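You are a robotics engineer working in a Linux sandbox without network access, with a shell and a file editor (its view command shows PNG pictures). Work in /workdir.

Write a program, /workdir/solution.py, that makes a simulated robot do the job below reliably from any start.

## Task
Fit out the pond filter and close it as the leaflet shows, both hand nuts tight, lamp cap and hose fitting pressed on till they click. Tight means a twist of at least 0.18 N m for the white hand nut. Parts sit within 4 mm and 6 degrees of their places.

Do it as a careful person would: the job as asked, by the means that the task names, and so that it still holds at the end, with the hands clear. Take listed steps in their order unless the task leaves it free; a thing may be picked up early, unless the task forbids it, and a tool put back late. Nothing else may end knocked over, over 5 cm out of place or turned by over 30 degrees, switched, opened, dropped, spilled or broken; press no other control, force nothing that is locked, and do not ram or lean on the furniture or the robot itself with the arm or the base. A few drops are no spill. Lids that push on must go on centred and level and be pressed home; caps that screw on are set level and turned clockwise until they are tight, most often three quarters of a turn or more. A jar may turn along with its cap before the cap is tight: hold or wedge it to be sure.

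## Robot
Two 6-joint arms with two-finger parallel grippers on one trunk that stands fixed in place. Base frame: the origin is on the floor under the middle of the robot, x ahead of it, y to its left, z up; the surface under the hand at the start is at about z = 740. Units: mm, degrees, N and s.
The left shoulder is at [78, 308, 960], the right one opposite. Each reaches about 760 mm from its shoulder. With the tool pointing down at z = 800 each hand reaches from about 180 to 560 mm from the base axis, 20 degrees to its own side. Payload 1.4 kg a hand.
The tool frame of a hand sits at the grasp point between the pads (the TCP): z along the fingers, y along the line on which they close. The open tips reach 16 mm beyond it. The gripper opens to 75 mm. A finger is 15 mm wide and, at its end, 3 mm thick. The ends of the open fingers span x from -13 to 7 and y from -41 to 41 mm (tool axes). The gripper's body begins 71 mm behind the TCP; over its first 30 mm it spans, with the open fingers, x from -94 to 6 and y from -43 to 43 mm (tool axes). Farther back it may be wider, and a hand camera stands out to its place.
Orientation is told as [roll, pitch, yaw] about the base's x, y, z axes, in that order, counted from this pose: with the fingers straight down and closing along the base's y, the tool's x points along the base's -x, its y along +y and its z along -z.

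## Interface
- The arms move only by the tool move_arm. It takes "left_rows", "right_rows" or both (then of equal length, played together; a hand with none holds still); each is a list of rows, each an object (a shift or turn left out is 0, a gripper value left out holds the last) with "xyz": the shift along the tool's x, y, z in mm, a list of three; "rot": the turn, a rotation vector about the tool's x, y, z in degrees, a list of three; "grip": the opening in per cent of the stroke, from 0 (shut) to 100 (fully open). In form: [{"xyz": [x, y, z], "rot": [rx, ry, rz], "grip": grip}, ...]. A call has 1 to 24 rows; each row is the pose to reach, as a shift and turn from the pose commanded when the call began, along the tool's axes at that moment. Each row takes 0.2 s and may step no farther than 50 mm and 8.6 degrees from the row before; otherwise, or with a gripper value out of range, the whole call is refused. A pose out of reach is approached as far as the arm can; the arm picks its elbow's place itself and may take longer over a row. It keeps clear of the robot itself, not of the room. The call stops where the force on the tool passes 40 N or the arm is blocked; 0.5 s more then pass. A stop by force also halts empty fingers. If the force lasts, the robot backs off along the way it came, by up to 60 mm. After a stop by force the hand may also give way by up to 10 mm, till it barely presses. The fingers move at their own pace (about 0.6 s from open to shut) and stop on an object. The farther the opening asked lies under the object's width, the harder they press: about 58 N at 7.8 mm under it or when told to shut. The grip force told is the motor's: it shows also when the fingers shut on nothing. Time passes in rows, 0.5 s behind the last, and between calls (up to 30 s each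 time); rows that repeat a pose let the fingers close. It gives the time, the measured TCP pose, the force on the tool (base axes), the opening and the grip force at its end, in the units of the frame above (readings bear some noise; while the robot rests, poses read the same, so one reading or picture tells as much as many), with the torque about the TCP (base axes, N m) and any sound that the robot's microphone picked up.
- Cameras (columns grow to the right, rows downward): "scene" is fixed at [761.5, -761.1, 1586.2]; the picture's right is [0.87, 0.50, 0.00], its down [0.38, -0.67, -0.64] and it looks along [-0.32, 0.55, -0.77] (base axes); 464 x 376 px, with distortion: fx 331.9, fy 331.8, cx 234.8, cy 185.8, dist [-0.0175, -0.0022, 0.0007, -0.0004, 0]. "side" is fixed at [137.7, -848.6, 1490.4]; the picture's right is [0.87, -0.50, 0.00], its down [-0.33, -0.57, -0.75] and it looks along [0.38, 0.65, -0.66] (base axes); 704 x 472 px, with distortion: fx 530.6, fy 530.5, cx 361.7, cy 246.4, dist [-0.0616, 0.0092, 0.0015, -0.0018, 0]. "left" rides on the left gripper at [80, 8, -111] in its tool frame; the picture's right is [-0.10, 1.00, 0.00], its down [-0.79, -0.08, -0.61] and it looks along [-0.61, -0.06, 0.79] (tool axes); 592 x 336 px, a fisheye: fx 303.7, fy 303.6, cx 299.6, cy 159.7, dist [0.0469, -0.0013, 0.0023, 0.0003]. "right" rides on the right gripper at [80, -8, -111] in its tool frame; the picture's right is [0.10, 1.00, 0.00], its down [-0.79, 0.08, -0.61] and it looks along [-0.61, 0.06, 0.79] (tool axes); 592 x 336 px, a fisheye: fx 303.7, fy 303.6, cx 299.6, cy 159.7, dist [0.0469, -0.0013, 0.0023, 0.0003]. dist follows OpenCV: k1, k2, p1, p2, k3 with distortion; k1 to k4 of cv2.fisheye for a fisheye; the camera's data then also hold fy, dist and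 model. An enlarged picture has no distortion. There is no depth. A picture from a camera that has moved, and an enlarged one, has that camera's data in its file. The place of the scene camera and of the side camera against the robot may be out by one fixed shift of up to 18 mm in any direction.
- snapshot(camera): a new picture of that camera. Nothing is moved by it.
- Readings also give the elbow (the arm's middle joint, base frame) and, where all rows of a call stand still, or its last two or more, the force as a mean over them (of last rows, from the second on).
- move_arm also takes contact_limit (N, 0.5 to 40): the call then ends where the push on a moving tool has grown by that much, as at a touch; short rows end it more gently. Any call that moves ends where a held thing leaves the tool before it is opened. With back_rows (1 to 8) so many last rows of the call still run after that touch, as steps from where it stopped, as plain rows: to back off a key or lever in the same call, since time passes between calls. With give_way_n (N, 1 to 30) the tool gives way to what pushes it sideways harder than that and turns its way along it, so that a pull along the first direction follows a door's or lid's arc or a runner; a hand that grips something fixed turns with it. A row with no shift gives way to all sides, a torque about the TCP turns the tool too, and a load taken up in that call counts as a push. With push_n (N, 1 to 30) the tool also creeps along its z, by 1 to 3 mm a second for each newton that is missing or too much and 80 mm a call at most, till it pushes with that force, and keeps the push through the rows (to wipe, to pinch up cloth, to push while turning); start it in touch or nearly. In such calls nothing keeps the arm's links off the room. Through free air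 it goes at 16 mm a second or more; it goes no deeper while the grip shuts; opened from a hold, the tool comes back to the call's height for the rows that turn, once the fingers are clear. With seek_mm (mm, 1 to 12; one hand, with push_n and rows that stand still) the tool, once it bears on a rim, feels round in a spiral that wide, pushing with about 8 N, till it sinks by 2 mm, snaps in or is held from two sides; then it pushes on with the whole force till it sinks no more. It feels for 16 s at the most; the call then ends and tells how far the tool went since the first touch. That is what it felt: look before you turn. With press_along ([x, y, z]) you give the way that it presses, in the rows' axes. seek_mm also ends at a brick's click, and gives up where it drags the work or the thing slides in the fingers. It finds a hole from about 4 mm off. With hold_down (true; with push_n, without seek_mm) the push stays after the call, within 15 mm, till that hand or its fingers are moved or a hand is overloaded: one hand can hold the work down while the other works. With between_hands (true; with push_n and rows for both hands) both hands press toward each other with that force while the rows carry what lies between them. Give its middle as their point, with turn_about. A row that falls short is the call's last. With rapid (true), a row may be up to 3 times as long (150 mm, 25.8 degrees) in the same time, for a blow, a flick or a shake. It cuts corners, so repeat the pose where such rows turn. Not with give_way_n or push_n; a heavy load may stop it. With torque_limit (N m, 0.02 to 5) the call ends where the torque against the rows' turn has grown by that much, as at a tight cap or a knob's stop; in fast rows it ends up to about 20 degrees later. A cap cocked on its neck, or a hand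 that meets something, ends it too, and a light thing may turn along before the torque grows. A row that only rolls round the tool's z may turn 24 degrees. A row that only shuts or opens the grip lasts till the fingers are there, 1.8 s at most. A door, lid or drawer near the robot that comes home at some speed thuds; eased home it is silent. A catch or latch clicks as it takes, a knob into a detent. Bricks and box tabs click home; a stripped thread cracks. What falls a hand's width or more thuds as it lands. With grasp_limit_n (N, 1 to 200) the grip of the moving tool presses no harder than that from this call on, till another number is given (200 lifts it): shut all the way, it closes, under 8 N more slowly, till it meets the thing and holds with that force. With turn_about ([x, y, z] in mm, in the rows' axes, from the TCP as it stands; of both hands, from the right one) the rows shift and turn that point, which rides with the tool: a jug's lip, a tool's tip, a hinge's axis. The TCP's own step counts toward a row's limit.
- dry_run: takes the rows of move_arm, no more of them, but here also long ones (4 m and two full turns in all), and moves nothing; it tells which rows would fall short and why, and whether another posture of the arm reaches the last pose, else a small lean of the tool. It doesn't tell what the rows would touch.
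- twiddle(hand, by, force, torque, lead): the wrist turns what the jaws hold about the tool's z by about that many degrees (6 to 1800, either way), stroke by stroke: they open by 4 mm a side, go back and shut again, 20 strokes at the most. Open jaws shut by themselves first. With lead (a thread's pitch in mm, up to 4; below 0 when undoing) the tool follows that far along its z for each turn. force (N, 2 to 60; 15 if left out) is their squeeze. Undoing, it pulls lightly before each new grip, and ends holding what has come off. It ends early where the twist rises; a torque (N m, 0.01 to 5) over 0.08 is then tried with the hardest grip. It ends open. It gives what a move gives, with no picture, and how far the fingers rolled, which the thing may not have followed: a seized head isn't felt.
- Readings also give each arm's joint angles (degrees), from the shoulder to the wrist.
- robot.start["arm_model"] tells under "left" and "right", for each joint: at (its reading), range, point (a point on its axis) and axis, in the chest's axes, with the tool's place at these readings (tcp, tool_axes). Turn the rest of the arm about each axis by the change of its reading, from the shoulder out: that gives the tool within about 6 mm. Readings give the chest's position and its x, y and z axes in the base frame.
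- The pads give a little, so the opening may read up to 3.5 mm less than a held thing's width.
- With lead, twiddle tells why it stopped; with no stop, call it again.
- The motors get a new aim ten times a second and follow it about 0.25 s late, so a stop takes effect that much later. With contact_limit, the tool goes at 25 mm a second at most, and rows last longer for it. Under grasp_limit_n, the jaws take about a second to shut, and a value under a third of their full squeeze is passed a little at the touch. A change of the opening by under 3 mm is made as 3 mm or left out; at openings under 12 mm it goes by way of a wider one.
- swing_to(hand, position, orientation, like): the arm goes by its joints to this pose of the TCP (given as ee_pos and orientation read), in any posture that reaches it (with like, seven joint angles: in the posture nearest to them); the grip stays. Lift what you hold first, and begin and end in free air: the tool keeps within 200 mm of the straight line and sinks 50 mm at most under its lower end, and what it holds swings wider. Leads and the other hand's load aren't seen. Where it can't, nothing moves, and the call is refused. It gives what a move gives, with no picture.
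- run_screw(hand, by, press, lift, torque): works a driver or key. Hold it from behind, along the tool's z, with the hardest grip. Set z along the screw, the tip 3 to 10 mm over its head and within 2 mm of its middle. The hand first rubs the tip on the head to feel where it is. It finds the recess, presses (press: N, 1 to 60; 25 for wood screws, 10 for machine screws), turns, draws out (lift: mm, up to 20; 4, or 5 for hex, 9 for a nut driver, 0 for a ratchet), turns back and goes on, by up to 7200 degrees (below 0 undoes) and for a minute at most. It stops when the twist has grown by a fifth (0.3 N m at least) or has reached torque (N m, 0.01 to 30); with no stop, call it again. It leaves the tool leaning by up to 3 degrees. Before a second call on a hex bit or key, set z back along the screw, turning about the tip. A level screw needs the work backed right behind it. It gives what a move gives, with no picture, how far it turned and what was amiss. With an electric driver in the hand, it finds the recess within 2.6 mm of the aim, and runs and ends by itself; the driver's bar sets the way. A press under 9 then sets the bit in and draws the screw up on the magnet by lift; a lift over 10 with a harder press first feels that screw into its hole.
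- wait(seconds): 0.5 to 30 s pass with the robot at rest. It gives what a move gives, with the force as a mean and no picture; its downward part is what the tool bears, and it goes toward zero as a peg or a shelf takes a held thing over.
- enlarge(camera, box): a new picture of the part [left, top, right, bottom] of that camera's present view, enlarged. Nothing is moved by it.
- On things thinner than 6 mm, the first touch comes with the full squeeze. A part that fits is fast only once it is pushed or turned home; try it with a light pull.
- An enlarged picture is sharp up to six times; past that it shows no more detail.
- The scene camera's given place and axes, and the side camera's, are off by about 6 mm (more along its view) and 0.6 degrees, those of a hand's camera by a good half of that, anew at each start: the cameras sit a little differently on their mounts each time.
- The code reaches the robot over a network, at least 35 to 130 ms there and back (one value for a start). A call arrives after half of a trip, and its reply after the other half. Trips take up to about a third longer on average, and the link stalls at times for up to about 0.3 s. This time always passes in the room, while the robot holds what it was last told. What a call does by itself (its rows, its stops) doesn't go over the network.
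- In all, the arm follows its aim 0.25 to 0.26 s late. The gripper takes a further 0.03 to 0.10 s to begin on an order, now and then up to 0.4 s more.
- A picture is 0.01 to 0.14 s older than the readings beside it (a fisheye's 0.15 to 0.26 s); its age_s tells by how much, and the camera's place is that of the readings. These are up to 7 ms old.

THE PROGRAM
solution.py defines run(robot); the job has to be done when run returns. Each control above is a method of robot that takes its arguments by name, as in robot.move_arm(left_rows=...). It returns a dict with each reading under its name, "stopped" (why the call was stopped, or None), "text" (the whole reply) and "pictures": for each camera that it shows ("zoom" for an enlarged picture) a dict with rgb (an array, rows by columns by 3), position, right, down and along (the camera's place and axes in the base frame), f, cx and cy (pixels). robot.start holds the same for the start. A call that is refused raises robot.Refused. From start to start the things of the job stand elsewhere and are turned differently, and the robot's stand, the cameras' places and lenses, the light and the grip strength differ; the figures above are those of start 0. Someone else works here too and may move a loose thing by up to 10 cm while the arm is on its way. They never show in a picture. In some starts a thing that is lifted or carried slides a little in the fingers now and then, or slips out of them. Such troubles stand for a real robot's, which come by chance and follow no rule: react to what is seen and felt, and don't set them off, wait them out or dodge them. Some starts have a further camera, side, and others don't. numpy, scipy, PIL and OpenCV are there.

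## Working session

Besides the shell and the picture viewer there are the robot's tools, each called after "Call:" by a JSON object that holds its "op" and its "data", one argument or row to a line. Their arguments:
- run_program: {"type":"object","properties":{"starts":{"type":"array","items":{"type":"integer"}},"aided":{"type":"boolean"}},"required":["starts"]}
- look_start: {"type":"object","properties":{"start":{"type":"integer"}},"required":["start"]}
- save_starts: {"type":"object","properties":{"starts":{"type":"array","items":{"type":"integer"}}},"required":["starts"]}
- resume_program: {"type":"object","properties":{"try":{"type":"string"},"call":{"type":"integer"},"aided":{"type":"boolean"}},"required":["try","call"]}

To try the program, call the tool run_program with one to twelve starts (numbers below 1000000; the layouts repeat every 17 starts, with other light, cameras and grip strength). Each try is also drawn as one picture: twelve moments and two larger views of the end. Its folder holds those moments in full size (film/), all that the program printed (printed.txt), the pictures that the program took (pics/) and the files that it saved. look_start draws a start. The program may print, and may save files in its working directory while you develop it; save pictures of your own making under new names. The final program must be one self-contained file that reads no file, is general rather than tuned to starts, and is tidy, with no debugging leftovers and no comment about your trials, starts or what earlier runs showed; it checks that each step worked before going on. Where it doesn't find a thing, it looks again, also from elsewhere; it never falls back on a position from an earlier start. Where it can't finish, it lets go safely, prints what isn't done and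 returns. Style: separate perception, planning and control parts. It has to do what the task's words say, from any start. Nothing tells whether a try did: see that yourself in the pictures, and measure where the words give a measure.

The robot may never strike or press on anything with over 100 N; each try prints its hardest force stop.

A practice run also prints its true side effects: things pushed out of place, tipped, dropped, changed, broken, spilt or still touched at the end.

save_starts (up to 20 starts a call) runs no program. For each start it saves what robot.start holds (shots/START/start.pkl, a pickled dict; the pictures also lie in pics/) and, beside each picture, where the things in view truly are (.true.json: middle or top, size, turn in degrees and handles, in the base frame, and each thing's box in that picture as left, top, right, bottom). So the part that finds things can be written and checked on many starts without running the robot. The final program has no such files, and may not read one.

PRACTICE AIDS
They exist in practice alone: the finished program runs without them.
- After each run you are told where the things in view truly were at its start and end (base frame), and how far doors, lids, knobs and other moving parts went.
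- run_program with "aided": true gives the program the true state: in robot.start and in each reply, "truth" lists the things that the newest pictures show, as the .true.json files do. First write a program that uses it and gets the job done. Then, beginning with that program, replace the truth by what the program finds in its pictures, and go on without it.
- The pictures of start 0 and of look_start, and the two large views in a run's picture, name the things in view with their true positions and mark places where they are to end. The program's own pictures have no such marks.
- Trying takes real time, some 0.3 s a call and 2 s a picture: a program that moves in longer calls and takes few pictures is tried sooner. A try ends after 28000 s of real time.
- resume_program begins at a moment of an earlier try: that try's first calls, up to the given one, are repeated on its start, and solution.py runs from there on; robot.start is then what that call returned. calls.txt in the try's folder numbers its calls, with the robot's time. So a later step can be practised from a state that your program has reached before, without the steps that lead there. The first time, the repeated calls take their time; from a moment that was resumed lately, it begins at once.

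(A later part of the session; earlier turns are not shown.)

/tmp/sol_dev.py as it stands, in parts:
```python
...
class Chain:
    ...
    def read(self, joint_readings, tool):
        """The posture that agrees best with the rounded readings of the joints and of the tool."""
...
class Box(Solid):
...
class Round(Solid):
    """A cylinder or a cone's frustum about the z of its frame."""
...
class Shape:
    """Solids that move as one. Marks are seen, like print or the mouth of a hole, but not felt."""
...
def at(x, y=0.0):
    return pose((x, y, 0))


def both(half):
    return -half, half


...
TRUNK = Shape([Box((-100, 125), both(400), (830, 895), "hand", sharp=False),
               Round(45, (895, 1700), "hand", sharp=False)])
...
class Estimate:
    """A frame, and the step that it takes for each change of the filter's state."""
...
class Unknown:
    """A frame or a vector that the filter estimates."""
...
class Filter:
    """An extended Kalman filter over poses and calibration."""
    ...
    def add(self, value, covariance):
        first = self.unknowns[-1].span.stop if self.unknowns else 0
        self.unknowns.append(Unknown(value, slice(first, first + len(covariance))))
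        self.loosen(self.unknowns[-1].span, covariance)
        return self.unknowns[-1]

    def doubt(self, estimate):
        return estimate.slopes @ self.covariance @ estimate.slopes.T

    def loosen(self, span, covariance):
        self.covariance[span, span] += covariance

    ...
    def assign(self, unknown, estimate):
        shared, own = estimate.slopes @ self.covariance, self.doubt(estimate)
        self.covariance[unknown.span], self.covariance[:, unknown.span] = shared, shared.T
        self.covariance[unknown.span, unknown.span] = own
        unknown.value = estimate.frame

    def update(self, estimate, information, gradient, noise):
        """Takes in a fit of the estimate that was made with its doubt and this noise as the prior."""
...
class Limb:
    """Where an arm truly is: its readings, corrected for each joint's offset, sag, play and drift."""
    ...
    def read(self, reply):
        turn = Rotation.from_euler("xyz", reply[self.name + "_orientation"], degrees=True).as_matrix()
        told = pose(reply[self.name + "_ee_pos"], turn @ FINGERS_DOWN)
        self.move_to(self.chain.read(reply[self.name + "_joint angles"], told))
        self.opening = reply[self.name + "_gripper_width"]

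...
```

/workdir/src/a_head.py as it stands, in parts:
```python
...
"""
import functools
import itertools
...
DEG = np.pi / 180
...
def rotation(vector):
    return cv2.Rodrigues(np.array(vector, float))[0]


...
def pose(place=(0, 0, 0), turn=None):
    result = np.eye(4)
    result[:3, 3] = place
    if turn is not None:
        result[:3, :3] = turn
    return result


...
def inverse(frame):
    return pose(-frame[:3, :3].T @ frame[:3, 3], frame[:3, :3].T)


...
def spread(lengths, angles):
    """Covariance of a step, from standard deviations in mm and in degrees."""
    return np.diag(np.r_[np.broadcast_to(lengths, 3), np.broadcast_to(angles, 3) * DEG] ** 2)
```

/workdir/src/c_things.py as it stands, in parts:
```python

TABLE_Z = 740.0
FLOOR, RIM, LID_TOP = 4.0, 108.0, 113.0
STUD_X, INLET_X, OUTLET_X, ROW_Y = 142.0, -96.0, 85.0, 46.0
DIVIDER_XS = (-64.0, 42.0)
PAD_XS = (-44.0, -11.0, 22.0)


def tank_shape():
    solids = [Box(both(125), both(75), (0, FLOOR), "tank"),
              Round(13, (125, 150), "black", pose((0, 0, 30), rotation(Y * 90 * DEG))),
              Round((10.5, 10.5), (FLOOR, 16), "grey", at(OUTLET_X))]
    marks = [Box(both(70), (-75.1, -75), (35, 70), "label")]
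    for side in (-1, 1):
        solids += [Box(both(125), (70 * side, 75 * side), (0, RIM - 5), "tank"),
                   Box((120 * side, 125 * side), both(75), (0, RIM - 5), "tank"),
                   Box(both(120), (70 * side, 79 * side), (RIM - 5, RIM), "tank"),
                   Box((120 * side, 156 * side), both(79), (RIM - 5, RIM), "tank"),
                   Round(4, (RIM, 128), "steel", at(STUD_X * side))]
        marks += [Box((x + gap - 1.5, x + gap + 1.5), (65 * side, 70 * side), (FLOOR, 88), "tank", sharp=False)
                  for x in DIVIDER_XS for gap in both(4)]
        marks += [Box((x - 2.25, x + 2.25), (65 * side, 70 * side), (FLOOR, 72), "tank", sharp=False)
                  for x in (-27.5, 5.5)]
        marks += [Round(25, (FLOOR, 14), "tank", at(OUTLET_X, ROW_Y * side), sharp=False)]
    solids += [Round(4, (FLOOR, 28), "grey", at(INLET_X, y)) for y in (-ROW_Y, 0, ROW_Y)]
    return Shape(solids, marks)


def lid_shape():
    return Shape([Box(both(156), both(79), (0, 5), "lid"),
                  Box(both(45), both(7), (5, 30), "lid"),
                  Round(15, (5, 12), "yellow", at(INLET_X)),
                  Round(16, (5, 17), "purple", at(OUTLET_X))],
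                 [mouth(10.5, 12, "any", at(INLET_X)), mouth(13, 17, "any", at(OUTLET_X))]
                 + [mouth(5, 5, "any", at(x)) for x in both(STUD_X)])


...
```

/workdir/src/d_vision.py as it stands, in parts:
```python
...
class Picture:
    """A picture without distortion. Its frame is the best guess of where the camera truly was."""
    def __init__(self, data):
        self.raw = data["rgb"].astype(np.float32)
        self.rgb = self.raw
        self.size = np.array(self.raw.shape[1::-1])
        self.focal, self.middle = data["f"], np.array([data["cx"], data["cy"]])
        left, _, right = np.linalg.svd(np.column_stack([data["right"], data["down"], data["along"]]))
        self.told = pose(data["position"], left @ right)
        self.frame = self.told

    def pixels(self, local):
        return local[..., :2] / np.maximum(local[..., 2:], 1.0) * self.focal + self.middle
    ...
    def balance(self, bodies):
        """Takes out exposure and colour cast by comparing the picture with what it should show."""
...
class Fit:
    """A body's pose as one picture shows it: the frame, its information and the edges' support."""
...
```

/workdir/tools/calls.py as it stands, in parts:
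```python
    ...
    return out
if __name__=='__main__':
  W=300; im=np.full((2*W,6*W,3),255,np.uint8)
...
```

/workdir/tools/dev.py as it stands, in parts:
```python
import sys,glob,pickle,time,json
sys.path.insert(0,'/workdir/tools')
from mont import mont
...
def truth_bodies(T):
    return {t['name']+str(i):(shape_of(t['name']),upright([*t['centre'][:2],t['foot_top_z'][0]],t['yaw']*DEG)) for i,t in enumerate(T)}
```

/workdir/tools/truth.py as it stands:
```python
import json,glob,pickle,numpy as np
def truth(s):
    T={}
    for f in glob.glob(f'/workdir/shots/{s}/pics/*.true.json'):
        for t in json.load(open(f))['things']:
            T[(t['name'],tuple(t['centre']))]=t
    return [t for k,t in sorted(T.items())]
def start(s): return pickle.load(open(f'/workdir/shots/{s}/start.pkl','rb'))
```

View /workdir/view/m.png

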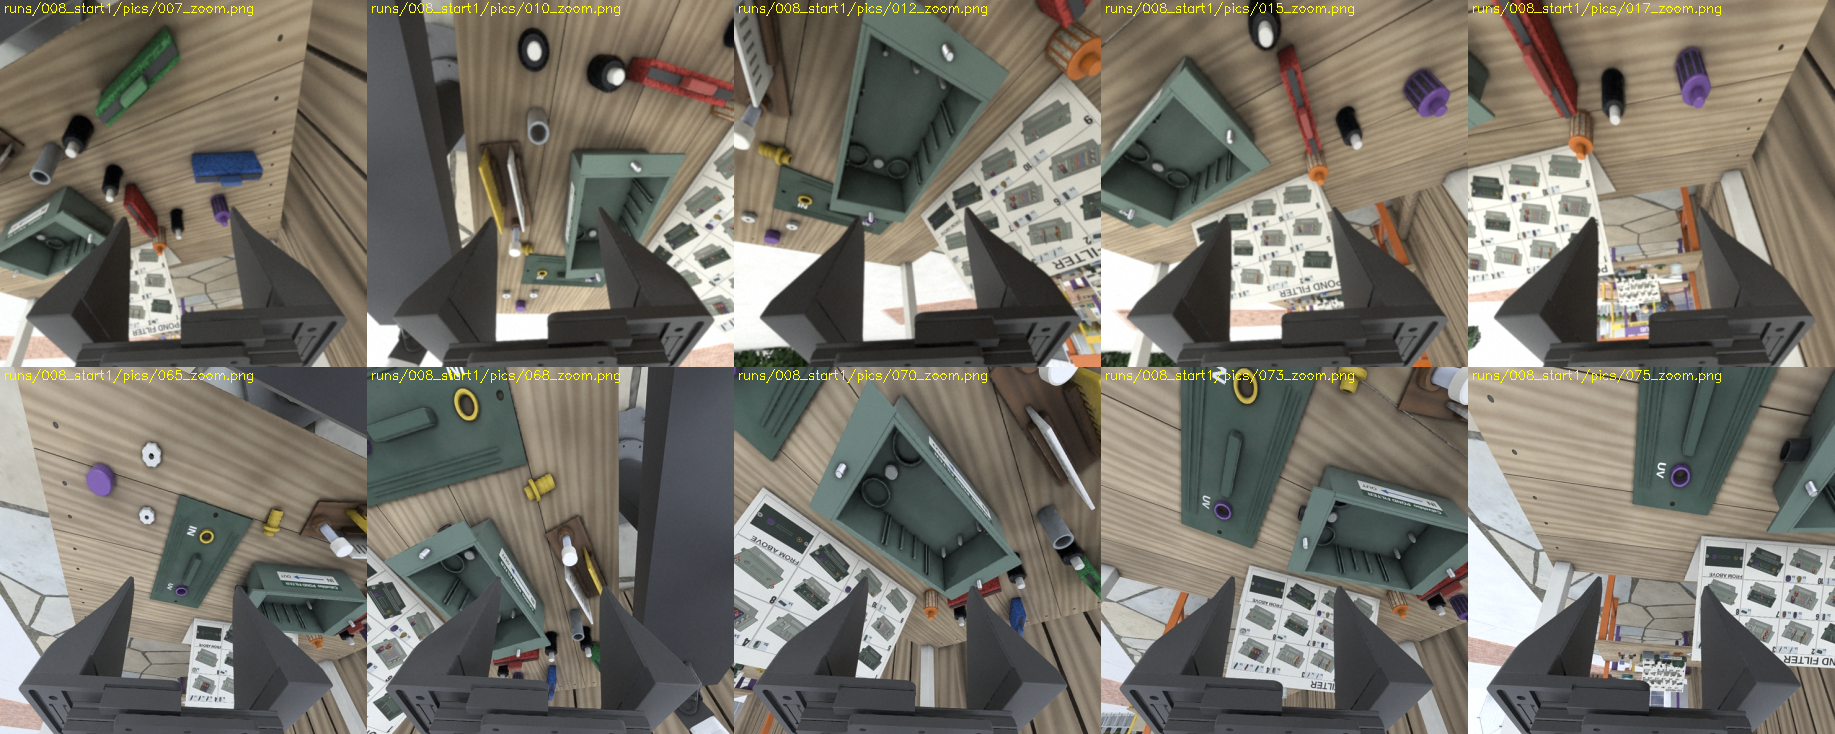

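```bash
cd /workdir; python3 - <<'E'
s=open('src/c_things.py').read()
a=s.index('TABLE_Z'); b=s.index('def lid_shape')
s=s[:a]+'''TABLE_Z = 740.0
FLOOR, RIM, LID_TOP, STUD_TOP = 9.0, 108.0, 113.0, 128.0
STUD_X, INLET_X, OUTLET_X, ROW_Y = 142.0, -95.0, 84.0, 45.0
DIVIDER_XS = (-64.0, 41.0)
PAD_XS = (-44.5, -11.5, 21.5)
ALONG_X = rotation(Y * 90 * DEG)


def tank_shape():
    solids = [Box(both(125), both(75), (5, FLOOR), "tank"),
              Round(13.4, (125, 151), "black", pose((0, 0, 31), ALONG_X))]
    marks = [Box(both(75), (-75.1, -75), (32, 63), "label"), Round(10.4, (FLOOR, 21), "grey", at(OUTLET_X))]
    marks += [Round(4.1, (FLOOR, 36), "grey", at(INLET_X, y)) for y in (-ROW_Y, 0, ROW_Y)]
    for side in (-1, 1):
        solids += [Box(both(125), (70 * side, 75 * side), (5, 102.4), "tank"),
                   Box((120 * side, 125 * side), both(75), (5, 102.4), "tank"),
                   Box(both(120), (70 * side, 79.3 * side), (102.4, RIM), "tank"),
                   Box((120 * side, 156 * side), both(79.3), (102.4, RIM), "tank"),
                   Round(3.85, (RIM, STUD_TOP), "steel", at(STUD_X * side))]
        marks += [Box((x + gap - 1.5, x + gap + 1.5), (64 * side, 70 * side), (FLOOR, 97), "tank", sharp=False)
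                  for x in DIVIDER_XS for gap in both(4)]
        marks += [Box((x - 2.5, x + 2.5), (64 * side, 70 * side), (FLOOR, 81), "tank", sharp=False) for x in (-28, 5)]
        marks += [Round(24, (FLOOR, 20), "tank", at(OUTLET_X, ROW_Y * side), sharp=False)]
    return Shape(solids, marks)


'''+s[b:]
open('src/c_things.py','w').write(s)
s=open('src/d_vision.py').read()
s=s.replace('''        self.frame = self.told

''','''        self.camera = Unknown(self.told, None)

    @property
    def frame(self):
        return self.camera.value

''')
open('src/d_vision.py','w').write(s)
E
cat > src/f_map.py <<'E'

# ======================================================================================
# Perception: the map
# ======================================================================================

ON_TABLE = spread((0, 0, 0.3), (0.2, 0.2, 0))
MODEL_NOISE = spread(0.15, 0.05)


class Thing:
    """One thing of the job. Its pose is kept relative to its holder: a limb, a thing or none."""

    def __init__(self, name, shape, kalman):
        self.name, self.shape = name, shape
        self.unknown = kalman.add(np.eye(4), np.zeros((6, 6)))
        self.holder, self.known = None, False

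    def estimate(self):
        return self.holder.estimate() @ self.unknown.estimate() if self.holder else self.unknown.estimate()

    @property
    def frame(self):
        return self.holder.frame @ self.unknown.value if self.holder else self.unknown.value


class Map:
    """All that is known about the things, the arms and the latest pictures."""

    def __init__(self, start, shapes):
        self.filter = Filter()
        self.limbs = {name: Limb(name, start, self.filter) for name in ("left", "right")}
        self.things = {name: Thing(name, shape, self.filter) for name, shape in shapes.items()}
        self.cameras = collections.deque(self.filter.add(np.eye(4), np.zeros((6, 6))) for _ in range(14))

    def picture(self, limb, data):
        """Takes in a picture that the limb has just taken. It can be used until fourteen more have come."""
        picture = Picture(data)
        self.cameras.rotate()
        picture.camera, picture.limb = self.cameras[0], limb
        self.filter.assign(picture.camera, limb.estimate() @ limb.mount.estimate())
        picture.hand = limb.bodies()[0][0]
        picture.robot = [(TRUNK, np.eye(4))] + [body for other in self.limbs.values() if other is not limb
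                                                for body in other.bodies()]
        picture.balance(self.bodies(picture))
        return picture

    def bodies(self, picture, without=None):
        result = [(thing.shape, thing.frame) for thing in self.things.values() if thing.known and thing is not without]
        if not self.things["table"].known:
            result.append((BARE_TABLE, np.eye(4)))
        if without is not picture.limb:
            result.append((picture.hand, picture.frame @ inverse(picture.limb.mount.value)))
        return result + picture.robot

    def put(self, thing, frame, covariance, holder=None):
        self.filter.assign(thing.unknown, Estimate(frame))
        self.filter.loosen(thing.unknown.span, covariance)
        thing.holder, thing.known = holder, True

    def hand_over(self, thing, holder, covariance):
        estimate = holder.estimate().inverse() @ thing.estimate() if holder else thing.estimate()
        self.filter.assign(thing.unknown, estimate)
        self.filter.loosen(thing.unknown.span, covariance)
        thing.holder = holder

    def take_in(self, estimate, fit):
        self.filter.update(estimate, fit.information, fit.gradient, MODEL_NOISE)

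    def observe(self, picture, thing, least=0.55):
        """Fits a thing in a picture and, if the edges bear the fit out, corrects the map by it."""
        estimate = picture.camera.estimate().inverse() @ thing.estimate()
        fit = Fit(picture, thing.shape, thing.frame, self.filter.doubt(estimate) + MODEL_NOISE, self.bodies(picture, thing))
        if fit.support > least:
            self.take_in(estimate, fit)
        return fit

    def observe_fingers(self, picture):
        """Finds out how the camera sits on its hand."""
        estimate = picture.limb.mount.estimate().inverse()
        fit = Fit(picture, picture.hand, picture.frame @ estimate.frame, self.filter.doubt(estimate) + MODEL_NOISE, [])
        if fit.support > 0.85:
            self.filter.update(estimate, fit.information / 4, fit.gradient, MODEL_NOISE)
        return fit.support > 0.85

E
sed -i 's/^import functools/import collections\nimport functools/' src/a_head.py
cat >> src/c_things.py <<'E'


BARE_TABLE = Shape([Box((190, 800), both(520), (TABLE_Z - 30, TABLE_Z), "wood", sharp=False)])
E
cat >> tools/dev.py <<'E'
def replay(path,shapes):
    """yields (map, picture) for each enlarge of a Recorder log"""
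    L=pickle.load(open(path,'rb')); W=Map(L[0][2],shapes)
    def gen():
        for name,k,r in L[1:]:
            if name=='enlarge': yield W.picture(W.limbs[k['camera']],r['pictures']['zoom'])
            elif 'left_ee_pos' in r:
                for n,l in W.limbs.items():
                    if n+'_rows' in k or k.get('hand')==n: l.read(r)
    return W,gen()
def aspic(p): return dict(rgb=np.clip(p.rgb,0,255).astype(np.uint8),position=p.frame[:3,3],right=p.frame[:3,0],down=p.frame[:3,1],along=p.frame[:3,2],f=p.focal,cx=p.middle[0],cy=p.middle[1])
E
cat > exp/t7.py <<'E'
import sys; sys.path[:0]=['/workdir/tools']
from dev import *
from truth import truth
from rect import rect
def calibrated(s,run='008'):
    B=truth_bodies(truth(s)); W,gen=replay(f'runs/{run}_start{s}/log.pkl',{'table':BARE_TABLE,**{k:b[0] for k,b in B.items()}})
    for k,b in B.items(): W.put(W.things[k],b[1],spread((.5,.5,.3),(.2,.2,.5)))
    P=list(gen); f=[W.observe_fingers(p) for p in P]; sup=[]
    for rep in range(2):
      for i in (2,1,3,0,4,7,6,8,5,9):
        for k in [k for k in B if 'tank' in k or 'lid' in k]:
            fit=W.observe(P[i],W.things[k])
            if rep==1 and fit.count>40: sup.append(fit.support)
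    print(s,sum(f),np.array(sup),[l.errors.value[:6]/DEG for l in W.limbs.values()])
    return W,P
if __name__=='__main__':
    out={}
    for s in range(9):
        W,P=calibrated(s); out[s]=[(aspic(p),p.hand,p.frame@inverse(p.limb.mount.value)) for p in P]
    pickle.dump(out,open('view/survey.pkl','wb'))
E
time python3 exp/t7.py
```

```text
0 10 [0.89 0.86 0.89 0.77 0.88 0.9  0.7  0.81 0.84 0.8  0.81 0.88 0.85 0.86 0.92 0.94] [array([-0.34, -0.8 , -0.15, -1.34, -0.55,  0.71]), array([-0.32,  0.93, -1.36,  1.17, -0.56,  2.01])]
1 10 [0.94 0.83 0.74 0.72 0.67 0.81 0.64 0.87 0.91 0.89 0.82 0.88 0.85 0.89 0.89 0.86 0.84] [array([-2.07, -2.35,  0.78, -2.69,  1.76,  2.12]), array([-0.54,  1.39, -1.21,  1.64,  1.01, -1.35])]
2 10 [0.86 0.86 0.78 0.79 0.82 0.83 0.81 0.73 0.86 0.91 0.86 0.92 0.83 0.94 0.85 0.95 0.89 0.92] [array([ 1.03, -0.7 , -0.21,  0.06, -3.18, -2.85]), array([-0.89,  2.37, -1.87,  2.66,  0.45, -0.93])]
3 10 [0.99 0.94 0.92 0.85 0.89 0.88 0.75 0.9  0.8  0.84 0.83 0.86 0.76 0.82 0.87 0.86] [array([-0.94, -0.7 , -0.47, -1.07,  1.44, -0.42]), array([-0.65,  0.51, -1.  ,  1.12,  0.32,  1.11])]
4 10 [0.86 0.88 0.91 0.84 0.88 0.89 0.86 0.7  0.83 0.95 0.88 0.88 0.83 0.89 0.83 0.89 0.83 0.91] [array([ 1.05, -1.41,  0.33, -0.98, -4.07, -2.08]), array([ 0.17,  0.45, -1.42,  0.71,  0.03, -2.58])]
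5 10 [0.99 0.94 0.87 0.84 0.89 0.84 0.78 0.88 0.76 0.69 0.8  0.77 0.81 0.78 0.85 0.82] [array([ 0.13, -0.07,  0.  ,  0.55,  0.14, -1.82]), array([-0.59,  2.3 , -1.34,  3.29, -0.1 ,  0.04])]
6 10 [0.85 0.82 0.85 0.68 0.82 0.86 0.91 0.71 0.89 0.76 0.87 0.81 0.84 0.83 0.86 0.87] [array([-0.9 , -0.45, -0.78, -0.54,  2.26, -2.88]), array([-0.48,  0.05, -0.92,  0.41,  0.47,  2.53])]
7 10 [0.87 0.87 0.74 0.81 0.94 0.77 0.8  0.98 0.94 0.84 0.87 0.86 0.93 0.87 0.93 0.95] [array([-0.48, -0.36, -0.85,  0.09,  1.62, -1.81]), array([-1.16,  0.63, -0.74,  0.97,  3.1 , -3.57])]
8 10 [0.84 0.87 0.84 0.75 0.86 0.83 0.75 0.88 0.76 0.84 0.87 0.81 0.86 0.86 0.89 0.88 0.94] [array([-0.55,  0.1 , -0.44,  0.98,  1.3 , -0.42]), array([-0.52,  1.55, -0.71,  1.97,  0.99, -1.65])]
real	0m24.222s
user	0m22.932s
sys	0m0.291s
```

```bash
cd /workdir; ls -la . src tools exp view | head -120; wc -l src/*.py
```

```text
.:
total 100
drwxr-xr-x 11 agent agent  4096 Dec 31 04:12 .
drwxr-xr-x 22 root  root   4096 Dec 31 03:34 ..
-rw-r--r--  1 agent agent    40 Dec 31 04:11 .gitignore
drwxr-xr-x  2 agent agent  4096 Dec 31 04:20 __pycache__
drwxr-xr-x  2 agent agent  4096 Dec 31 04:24 exp
drwxr-xr-x  2 agent agent  4096 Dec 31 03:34 pics
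drwxr-xr-x 23 agent agent  4096 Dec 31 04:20 runs
drwxr-xr-x 19 agent agent  4096 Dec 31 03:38 shots
-rw-r--r--  1 agent agent 45354 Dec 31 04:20 solution.py
drwxr-xr-x  2 agent agent  4096 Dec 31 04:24 src
drwxr-xr-x  3 agent agent  4096 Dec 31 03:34 start0
drwxr-xr-x  2 agent agent  4096 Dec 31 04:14 tools
drwxr-xr-x  2 agent agent  4096 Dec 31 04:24 view

exp:
total 72
drwxr-xr-x  2 agent agent 4096 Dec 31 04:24 .
drwxr-xr-x 11 agent agent 4096 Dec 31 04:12 ..
-rw-r--r--  1 agent agent 3596 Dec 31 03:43 base.py
-rw-r--r--  1 agent agent  731 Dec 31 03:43 e1.py
-rw-r--r--  1 agent agent 1469 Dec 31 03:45 e2.py
-rw-r--r--  1 agent agent 2253 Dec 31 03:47 e3.py
-rw-r--r--  1 agent agent 1296 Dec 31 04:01 e4.py
-rw-r--r--  1 agent agent 1269 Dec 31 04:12 e5.py
-rw-r--r--  1 agent agent 2031 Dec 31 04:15 e6.py
-rw-r--r--  1 agent agent 1321 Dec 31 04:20 e7.py
-rw-r--r--  1 agent agent 1603 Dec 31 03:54 t1.py
-rw-r--r--  1 agent agent 2384 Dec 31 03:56 t2.py
-rw-r--r--  1 agent agent 2501 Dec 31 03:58 t2b.py
-rw-r--r--  1 agent agent  820 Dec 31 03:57 t3.py
-rw-r--r--  1 agent agent  918 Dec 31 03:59 t4.py
-rw-r--r--  1 agent agent 2739 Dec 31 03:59 t5.py
-rw-r--r--  1 agent agent 2285 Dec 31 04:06 t6.py
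-rw-r--r--  1 agent agent  949 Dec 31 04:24 t7.py

src:
total 72
drwxr-xr-x  2 agent agent  4096 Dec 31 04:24 .
drwxr-xr-x 11 agent agent  4096 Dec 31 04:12 ..
-rw-r--r--  1 agent agent  2848 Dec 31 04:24 a_head.py
-rw-r--r--  1 agent agent  4610 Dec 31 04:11 a_kinematics.py
-rw-r--r--  1 agent agent  4598 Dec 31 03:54 b_solids.py
-rw-r--r--  1 agent agent  3205 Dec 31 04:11 c_robot.py
-rw-r--r--  1 agent agent  3057 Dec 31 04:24 c_things.py
-rw-r--r--  1 agent agent 15470 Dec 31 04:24 d_vision.py
-rw-r--r--  1 agent agent  5501 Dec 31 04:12 e_filter.py
-rw-r--r--  1 agent agent  3901 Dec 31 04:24 f_map.py
-rw-r--r--  1 agent agent  4425 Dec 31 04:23 i_arm.py

tools:
total 48
drwxr-xr-x  2 agent agent 4096 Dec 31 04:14 .
drwxr-xr-x 11 agent agent 4096 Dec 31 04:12 ..
-rw-r--r--  1 agent agent 1597 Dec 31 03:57 avg.py
-rwxr-xr-x  1 agent agent   92 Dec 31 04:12 build.sh
-rw-r--r--  1 agent agent 1702 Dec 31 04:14 calls.py
-rw-r--r--  1 agent agent 2183 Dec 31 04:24 dev.py
-rw-r--r--  1 agent agent 4648 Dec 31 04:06 geo.py
-rw-r--r--  1 agent agent  826 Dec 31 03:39 mont.py
-rw-r--r--  1 agent agent  515 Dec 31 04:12 rec.py
-rw-r--r--  1 agent agent 2147 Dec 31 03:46 rect.py
-rw-r--r--  1 agent agent  339 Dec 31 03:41 truth.py

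view:
total 239144
drwxr-xr-x  2 agent agent      4096 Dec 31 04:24 .
drwxr-xr-x 11 agent agent      4096 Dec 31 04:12 ..
-rw-r--r--  1 agent agent     88335 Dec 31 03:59 calib.pkl
-rw-r--r--  1 agent agent     25610 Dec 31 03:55 cams.pkl
-rw-r--r--  1 agent agent   2230758 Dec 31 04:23 m.png
-rw-r--r--  1 agent agent   1502167 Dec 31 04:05 m2.png
-rw-r--r--  1 agent agent   3401736 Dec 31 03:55 m3.png
-rw-r--r--  1 agent agent   3174708 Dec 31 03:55 m8.png
-rw-r--r--  1 agent agent  26037846 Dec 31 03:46 s3.pkl
-rw-r--r--  1 agent agent  94790942 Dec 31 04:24 survey.pkl
-rw-r--r--  1 agent agent 113605549 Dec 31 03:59 tankviews.pkl
   99 src/a_head.py
   88 src/a_kinematics.py
  108 src/b_solids.py
   56 src/c_robot.py
   77 src/c_things.py
  280 src/d_vision.py
  136 src/e_filter.py
   84 src/f_map.py
   85 src/i_arm.py
 1013 total
```

```bash
cd /workdir; cat src/a_head.py src/a_kinematics.py src/b_solids.py
```

```text
"""Fits out the pond filter and closes it as its leaflet shows.

The file has four parts: the shapes of the things, perception (model fitting in pictures and a
filter that keeps the map and the arms' calibration), planning (grasps and free paths) and
control (the arms, and the steps of the job). Lengths are in mm, angles in radians.
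"""
import collections
import functools
import itertools

import cv2
import numpy as np
from scipy.spatial import ConvexHull
from scipy.spatial.transform import Rotation

# ======================================================================================
# Geometry
# ======================================================================================

DEG = np.pi / 180
X, Y, Z = np.eye(3)
FINGERS_DOWN = np.diag([-1.0, 1.0, -1.0])


def rotation(vector):
    return cv2.Rodrigues(np.array(vector, float))[0]


def rotation_vector(matrix):
    return Rotation.from_matrix(matrix).as_rotvec()


def pose(place=(0, 0, 0), turn=None):
    result = np.eye(4)
    result[:3, 3] = place
    if turn is not None:
        result[:3, :3] = turn
    return result


def upright(place, yaw=0.0):
    return pose(place, rotation(Z * yaw))


def inverse(frame):
    return pose(-frame[:3, :3].T @ frame[:3, 3], frame[:3, :3].T)


def apply(frame, points):
    return np.asarray(points) @ frame[:3, :3].T + frame[:3, 3]


def shifted(frame, shift):
    return pose(frame[:3, 3] + shift, frame[:3, :3])


def nudged(frame, step):
    """The frame, shifted and turned by a six-vector along its own axes."""
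    return frame @ pose(step[:3], rotation(step[3:]))


def step_between(start, end):
    relative = inverse(start) @ end
    return np.r_[relative[:3, 3], rotation_vector(relative[:3, :3])]


def blend(start, end, share):
    turn = rotation_vector(start[:3, :3].T @ end[:3, :3])
    return pose(start[:3, 3] + share * (end[:3, 3] - start[:3, 3]), start[:3, :3] @ rotation(share * turn))


def adjoint(frame):
    """Maps a small step along the frame's axes to the same step along its parent's axes."""
    result = np.kron(np.eye(2), frame[:3, :3])
    result[:3, 3:] = np.cross(frame[:3, 3], frame[:3, :3].T).T
    return result


def unit(vectors):
    return vectors / np.maximum(np.linalg.norm(vectors, axis=-1, keepdims=True), 1e-9)


def yaw_of(frame):
    return np.arctan2(frame[1, 0], frame[0, 0])


def angle_between(a, b):
    return np.arccos(np.clip(unit(a) @ unit(b), -1, 1))


def tool_pose(place, yaw, tilt=0.0):
    """A hand that heads along yaw, its fingers tilted from straight down toward that heading."""
    return pose(place, rotation(Z * yaw) @ rotation(-Y * tilt) @ FINGERS_DOWN)


def spread(lengths, angles):
    """Covariance of a step, from standard deviations in mm and in degrees."""
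    return np.diag(np.r_[np.broadcast_to(lengths, 3), np.broadcast_to(angles, 3) * DEG] ** 2)


def turns(axis, angles):
    """Rotation matrices about one axis, for an array of angles."""
    cross = np.cross(np.eye(3), axis)
    angles = np.asarray(angles)[..., None, None]
    return np.eye(3) + np.sin(angles) * cross + (1 - np.cos(angles)) * (cross @ cross)


def wrapped(angles):
    return (angles + np.pi) % (2 * np.pi) - np.pi


class Chain:
    """An arm's kinematics. Its angles count from the posture with the upper arm up and the hand ahead."""

    ZERO = np.array([0, 0, 90, 0, 90, 0]) * DEG
    AXES = np.array([Z, Y, Y, Y, Z, X])
    TOOL = np.column_stack([-Z, Y, X])
    LEAST_BEND = 14 * DEG

    def __init__(self, model, chest):
        ranges = np.array(model["range"]) * DEG
        self.used = np.flatnonzero(ranges[:, 1] > ranges[:, 0])
        motion, points, axes = np.eye(4), [], []
        for joint, zero in zip(self.used, self.ZERO):
            point, axis = np.add(model["point"][joint], chest), unit(np.array(model["axis"][joint]))
            points.append(apply(motion, point))
            axes.append(motion[:3, :3] @ axis)
            motion = motion @ pose(point, rotation(axis * (zero - model["at"][joint] * DEG))) @ pose(-point)
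        self.signs = np.sign((axes * self.AXES).sum(1))
        self.base = np.r_[points[0][:2], points[1][2]]
        wrist = (points[4][0], 0, points[5][2])
        path = [self.base, *points[1:4], wrist, wrist, apply(motion, np.add(model["tcp"], chest))]
        self.links = np.diff(path, axis=0) * [1, 0, 1]
        self.upper, self.fore = (complex(link[0], link[2]) for link in self.links[1:3])
        self.limits = np.sort((ranges[self.used] - self.ZERO[:, None]) * self.signs[:, None], axis=1)
        self.limits[2, 0] = self.LEAST_BEND - np.angle(self.upper / self.fore)

    def frames(self, angles):
        """The frames of the six joints and of the tool, for one posture or for many."""
        angles = np.asarray(angles)
        result = np.zeros(angles.shape[:-1] + (7, 4, 4))
        result[..., 3, 3] = 1
        turn, place = np.eye(3), self.base
        for joint in range(6):
            turn = turn @ turns(self.AXES[joint], angles[..., joint])
            result[..., joint, :3, :3], result[..., joint, :3, 3] = turn, place
            place = place + turn @ self.links[joint]
        result[..., 6, :3, :3], result[..., 6, :3, 3] = turn @ self.TOOL, place
        return result

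    def tool(self, angles):
        return self.frames(angles)[..., 6, :, :]

    def jacobian(self, angles):
        """The tool's step along its own axes for each joint's turn."""
        frames = self.frames(angles)
        axes = np.einsum("jab,jb->ja", frames[:6, :3, :3], self.AXES)
        shifts = np.cross(axes, frames[6, :3, 3] - frames[:6, :3, 3])
        return np.vstack([(shifts @ frames[6, :3, :3]).T, (axes @ frames[6, :3, :3]).T])

    def solve(self, tools):
        """The posture, elbow up, for one tool pose or for many. Check it with room()."""
        hand = tools[..., :3, :3] @ self.TOOL.T
        wrist = tools[..., :3, 3] - hand @ self.links[5] - self.base
        heading = np.arctan2(wrist[..., 1], wrist[..., 0])
        hand = turns(Z, -heading) @ hand
        pitch = np.arctan2(-hand[..., 2, 0], hand[..., 0, 0])
        reach = (np.hypot(wrist[..., 0], wrist[..., 1]) - self.links[0, 0] + 1j * wrist[..., 2]
                 - self.links[3, 0] * np.exp(-1j * pitch))
        cosine = (abs(reach) ** 2 - abs(self.upper) ** 2 - abs(self.fore) ** 2) / (2 * abs(self.upper * self.fore))
        elbow = np.arccos(np.clip(cosine, -1, 1)) - np.angle(self.upper / self.fore)
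        shoulder = np.angle((self.upper + self.fore * np.exp(-1j * elbow)) / reach)
        return np.stack([heading, shoulder, elbow, wrapped(pitch - shoulder - elbow),
                         np.arcsin(np.clip(hand[..., 1, 0], -1, 1)), np.arctan2(-hand[..., 1, 2], hand[..., 1, 1])], -1)

    def room(self, angles):
        """The angle by which the posture keeps clear of the joints' limits."""
        return np.minimum(angles - self.limits[:, 0], self.limits[:, 1] - angles).min(-1)

    def read(self, joint_readings, tool):
        """The posture that agrees best with the rounded readings of the joints and of the tool."""
        angles = (np.array(joint_readings)[self.used] * DEG - self.ZERO) * self.signs
        weights = 1 / np.r_[[0.08] * 3, [0.06 * DEG] * 3]
        rows = np.vstack([self.jacobian(angles) * weights[:, None], np.eye(6) / (0.05 * DEG)])
        misses = np.r_[step_between(self.tool(angles), tool) * weights, np.zeros(6)]
        return angles + np.linalg.lstsq(rows, misses, rcond=None)[0]


# ======================================================================================
# Shapes
# ======================================================================================

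EDGE_SPACING = 1.5


class Solid:
    """A convex piece of one material, with points along those edges that a camera may see."""

    def __init__(self, corners, material, lines=(), sharp=True):
        self.corners = np.array(corners, float)
        self.material = material
        self.sharp = sharp
        planes = np.unique(ConvexHull(self.corners).equations.round(6), axis=0)
        self.normals, self.offsets = planes[:, :3], -planes[:, 3]
        self.centre = (self.corners.min(0) + self.corners.max(0)) / 2
        self.radius = np.linalg.norm(self.corners - self.centre, axis=1).max()
        self.lines = [self.along(*line) for line in lines]

    @staticmethod
    def along(start, end):
        count = max(2, int(np.linalg.norm(end - start) / EDGE_SPACING))
        shares = (np.arange(count)[:, None] + 0.5) / count
        return np.c_[start + shares * (end - start), np.tile((end - start) / count, (count, 1))]

    def edges(self, eye):
        """Rows of a point and the way to the next point."""
        return self.lines

    def distance(self, points):
        return (points @ self.normals.T - self.offsets).max(-1)


class Box(Solid):
    def __init__(self, xs, ys, zs, material, sharp=True):
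        self.low, self.high = np.sort(np.array([xs, ys, zs], float)).T
        corners = np.array(list(itertools.product(xs, ys, zs)), float)
        pairs = [(a, b) for a, b in itertools.combinations(corners, 2) if (a != b).sum() == 1]
        super().__init__(corners, material, pairs, sharp)

    def distance(self, points):
        beyond = np.maximum(self.low - points, points - self.high)
        return np.linalg.norm(np.maximum(beyond, 0), axis=-1) + np.minimum(beyond.max(-1), 0)


class Round(Solid):
    """A cylinder or a cone's frustum about the z of its frame."""

    def __init__(self, radii, zs, material, frame=np.eye(4), sharp=True):
        self.radii, self.zs, self.frame = np.broadcast_to(radii, 2).astype(float), zs, frame
        super().__init__(np.vstack([self.circle(r, z, 24)[:, :3] for r, z in zip(self.radii, zs)]), material,
                         sharp=sharp)
        self.lines = [self.circle(r, z, max(16, int(2 * np.pi * r / EDGE_SPACING))) for r, z in zip(self.radii, zs)]

    def circle(self, radius, z, count):
        angles = np.arange(count) * 2 * np.pi / count
        out = np.c_[np.cos(angles), np.sin(angles), np.zeros(count)] * radius
        return np.c_[apply(self.frame, out + Z * z), np.cross(Z, out) @ self.frame[:3, :3].T * 2 * np.pi / count]

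    def edges(self, eye):
        eye = apply(inverse(self.frame), eye)
        radius_at_eye = self.radii[0] + np.diff(self.radii)[0] * (eye[2] - self.zs[0]) / np.diff(self.zs)[0]
        cosine = radius_at_eye / max(np.hypot(*eye[:2]), 1e-6)
        outline = []
        for side in (-1, 1) if abs(cosine) < 1 else ():
            angle = np.arctan2(eye[1], eye[0]) + side * np.arccos(cosine)
            ends = [(r * np.cos(angle), r * np.sin(angle), z) for r, z in zip(self.radii, self.zs)]
            outline.append(self.along(*apply(self.frame, ends)))
        return self.lines + outline

    def distance(self, points):
        local = apply(inverse(self.frame), points)
        out = np.hypot(local[..., 0], local[..., 1]) - self.radii.max()
        up = np.maximum(self.zs[0] - local[..., 2], local[..., 2] - self.zs[1])
        return np.hypot(np.maximum(out, 0), np.maximum(up, 0)) + np.minimum(np.maximum(out, up), 0)


class Shape:
    """Solids that move as one. Marks are seen, like print or the mouth of a hole, but not felt."""

    def __init__(self, solids, marks=()):
        self.solids = list(solids)
        self.seen = self.solids + list(marks)
        self.corners = np.vstack([solid.corners for solid in self.solids])
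        self.low, self.high = self.corners.min(0), self.corners.max(0)
        self.centre = (self.low + self.high) / 2
        self.radius = np.linalg.norm(self.corners - self.centre, axis=1).max()

    def edges(self, eye):
        return np.vstack([line for solid in self.seen if solid.sharp for line in solid.edges(eye)])

    def distance(self, points):
        return np.min([solid.distance(points) for solid in self.solids], axis=0)


def at(x, y=0.0):
    return pose((x, y, 0))


def both(half):
    return -half, half


def mouth(radius, z, material, frame=np.eye(4)):
    return Round(radius, (z - 0.05, z + 0.05), material, frame)
```

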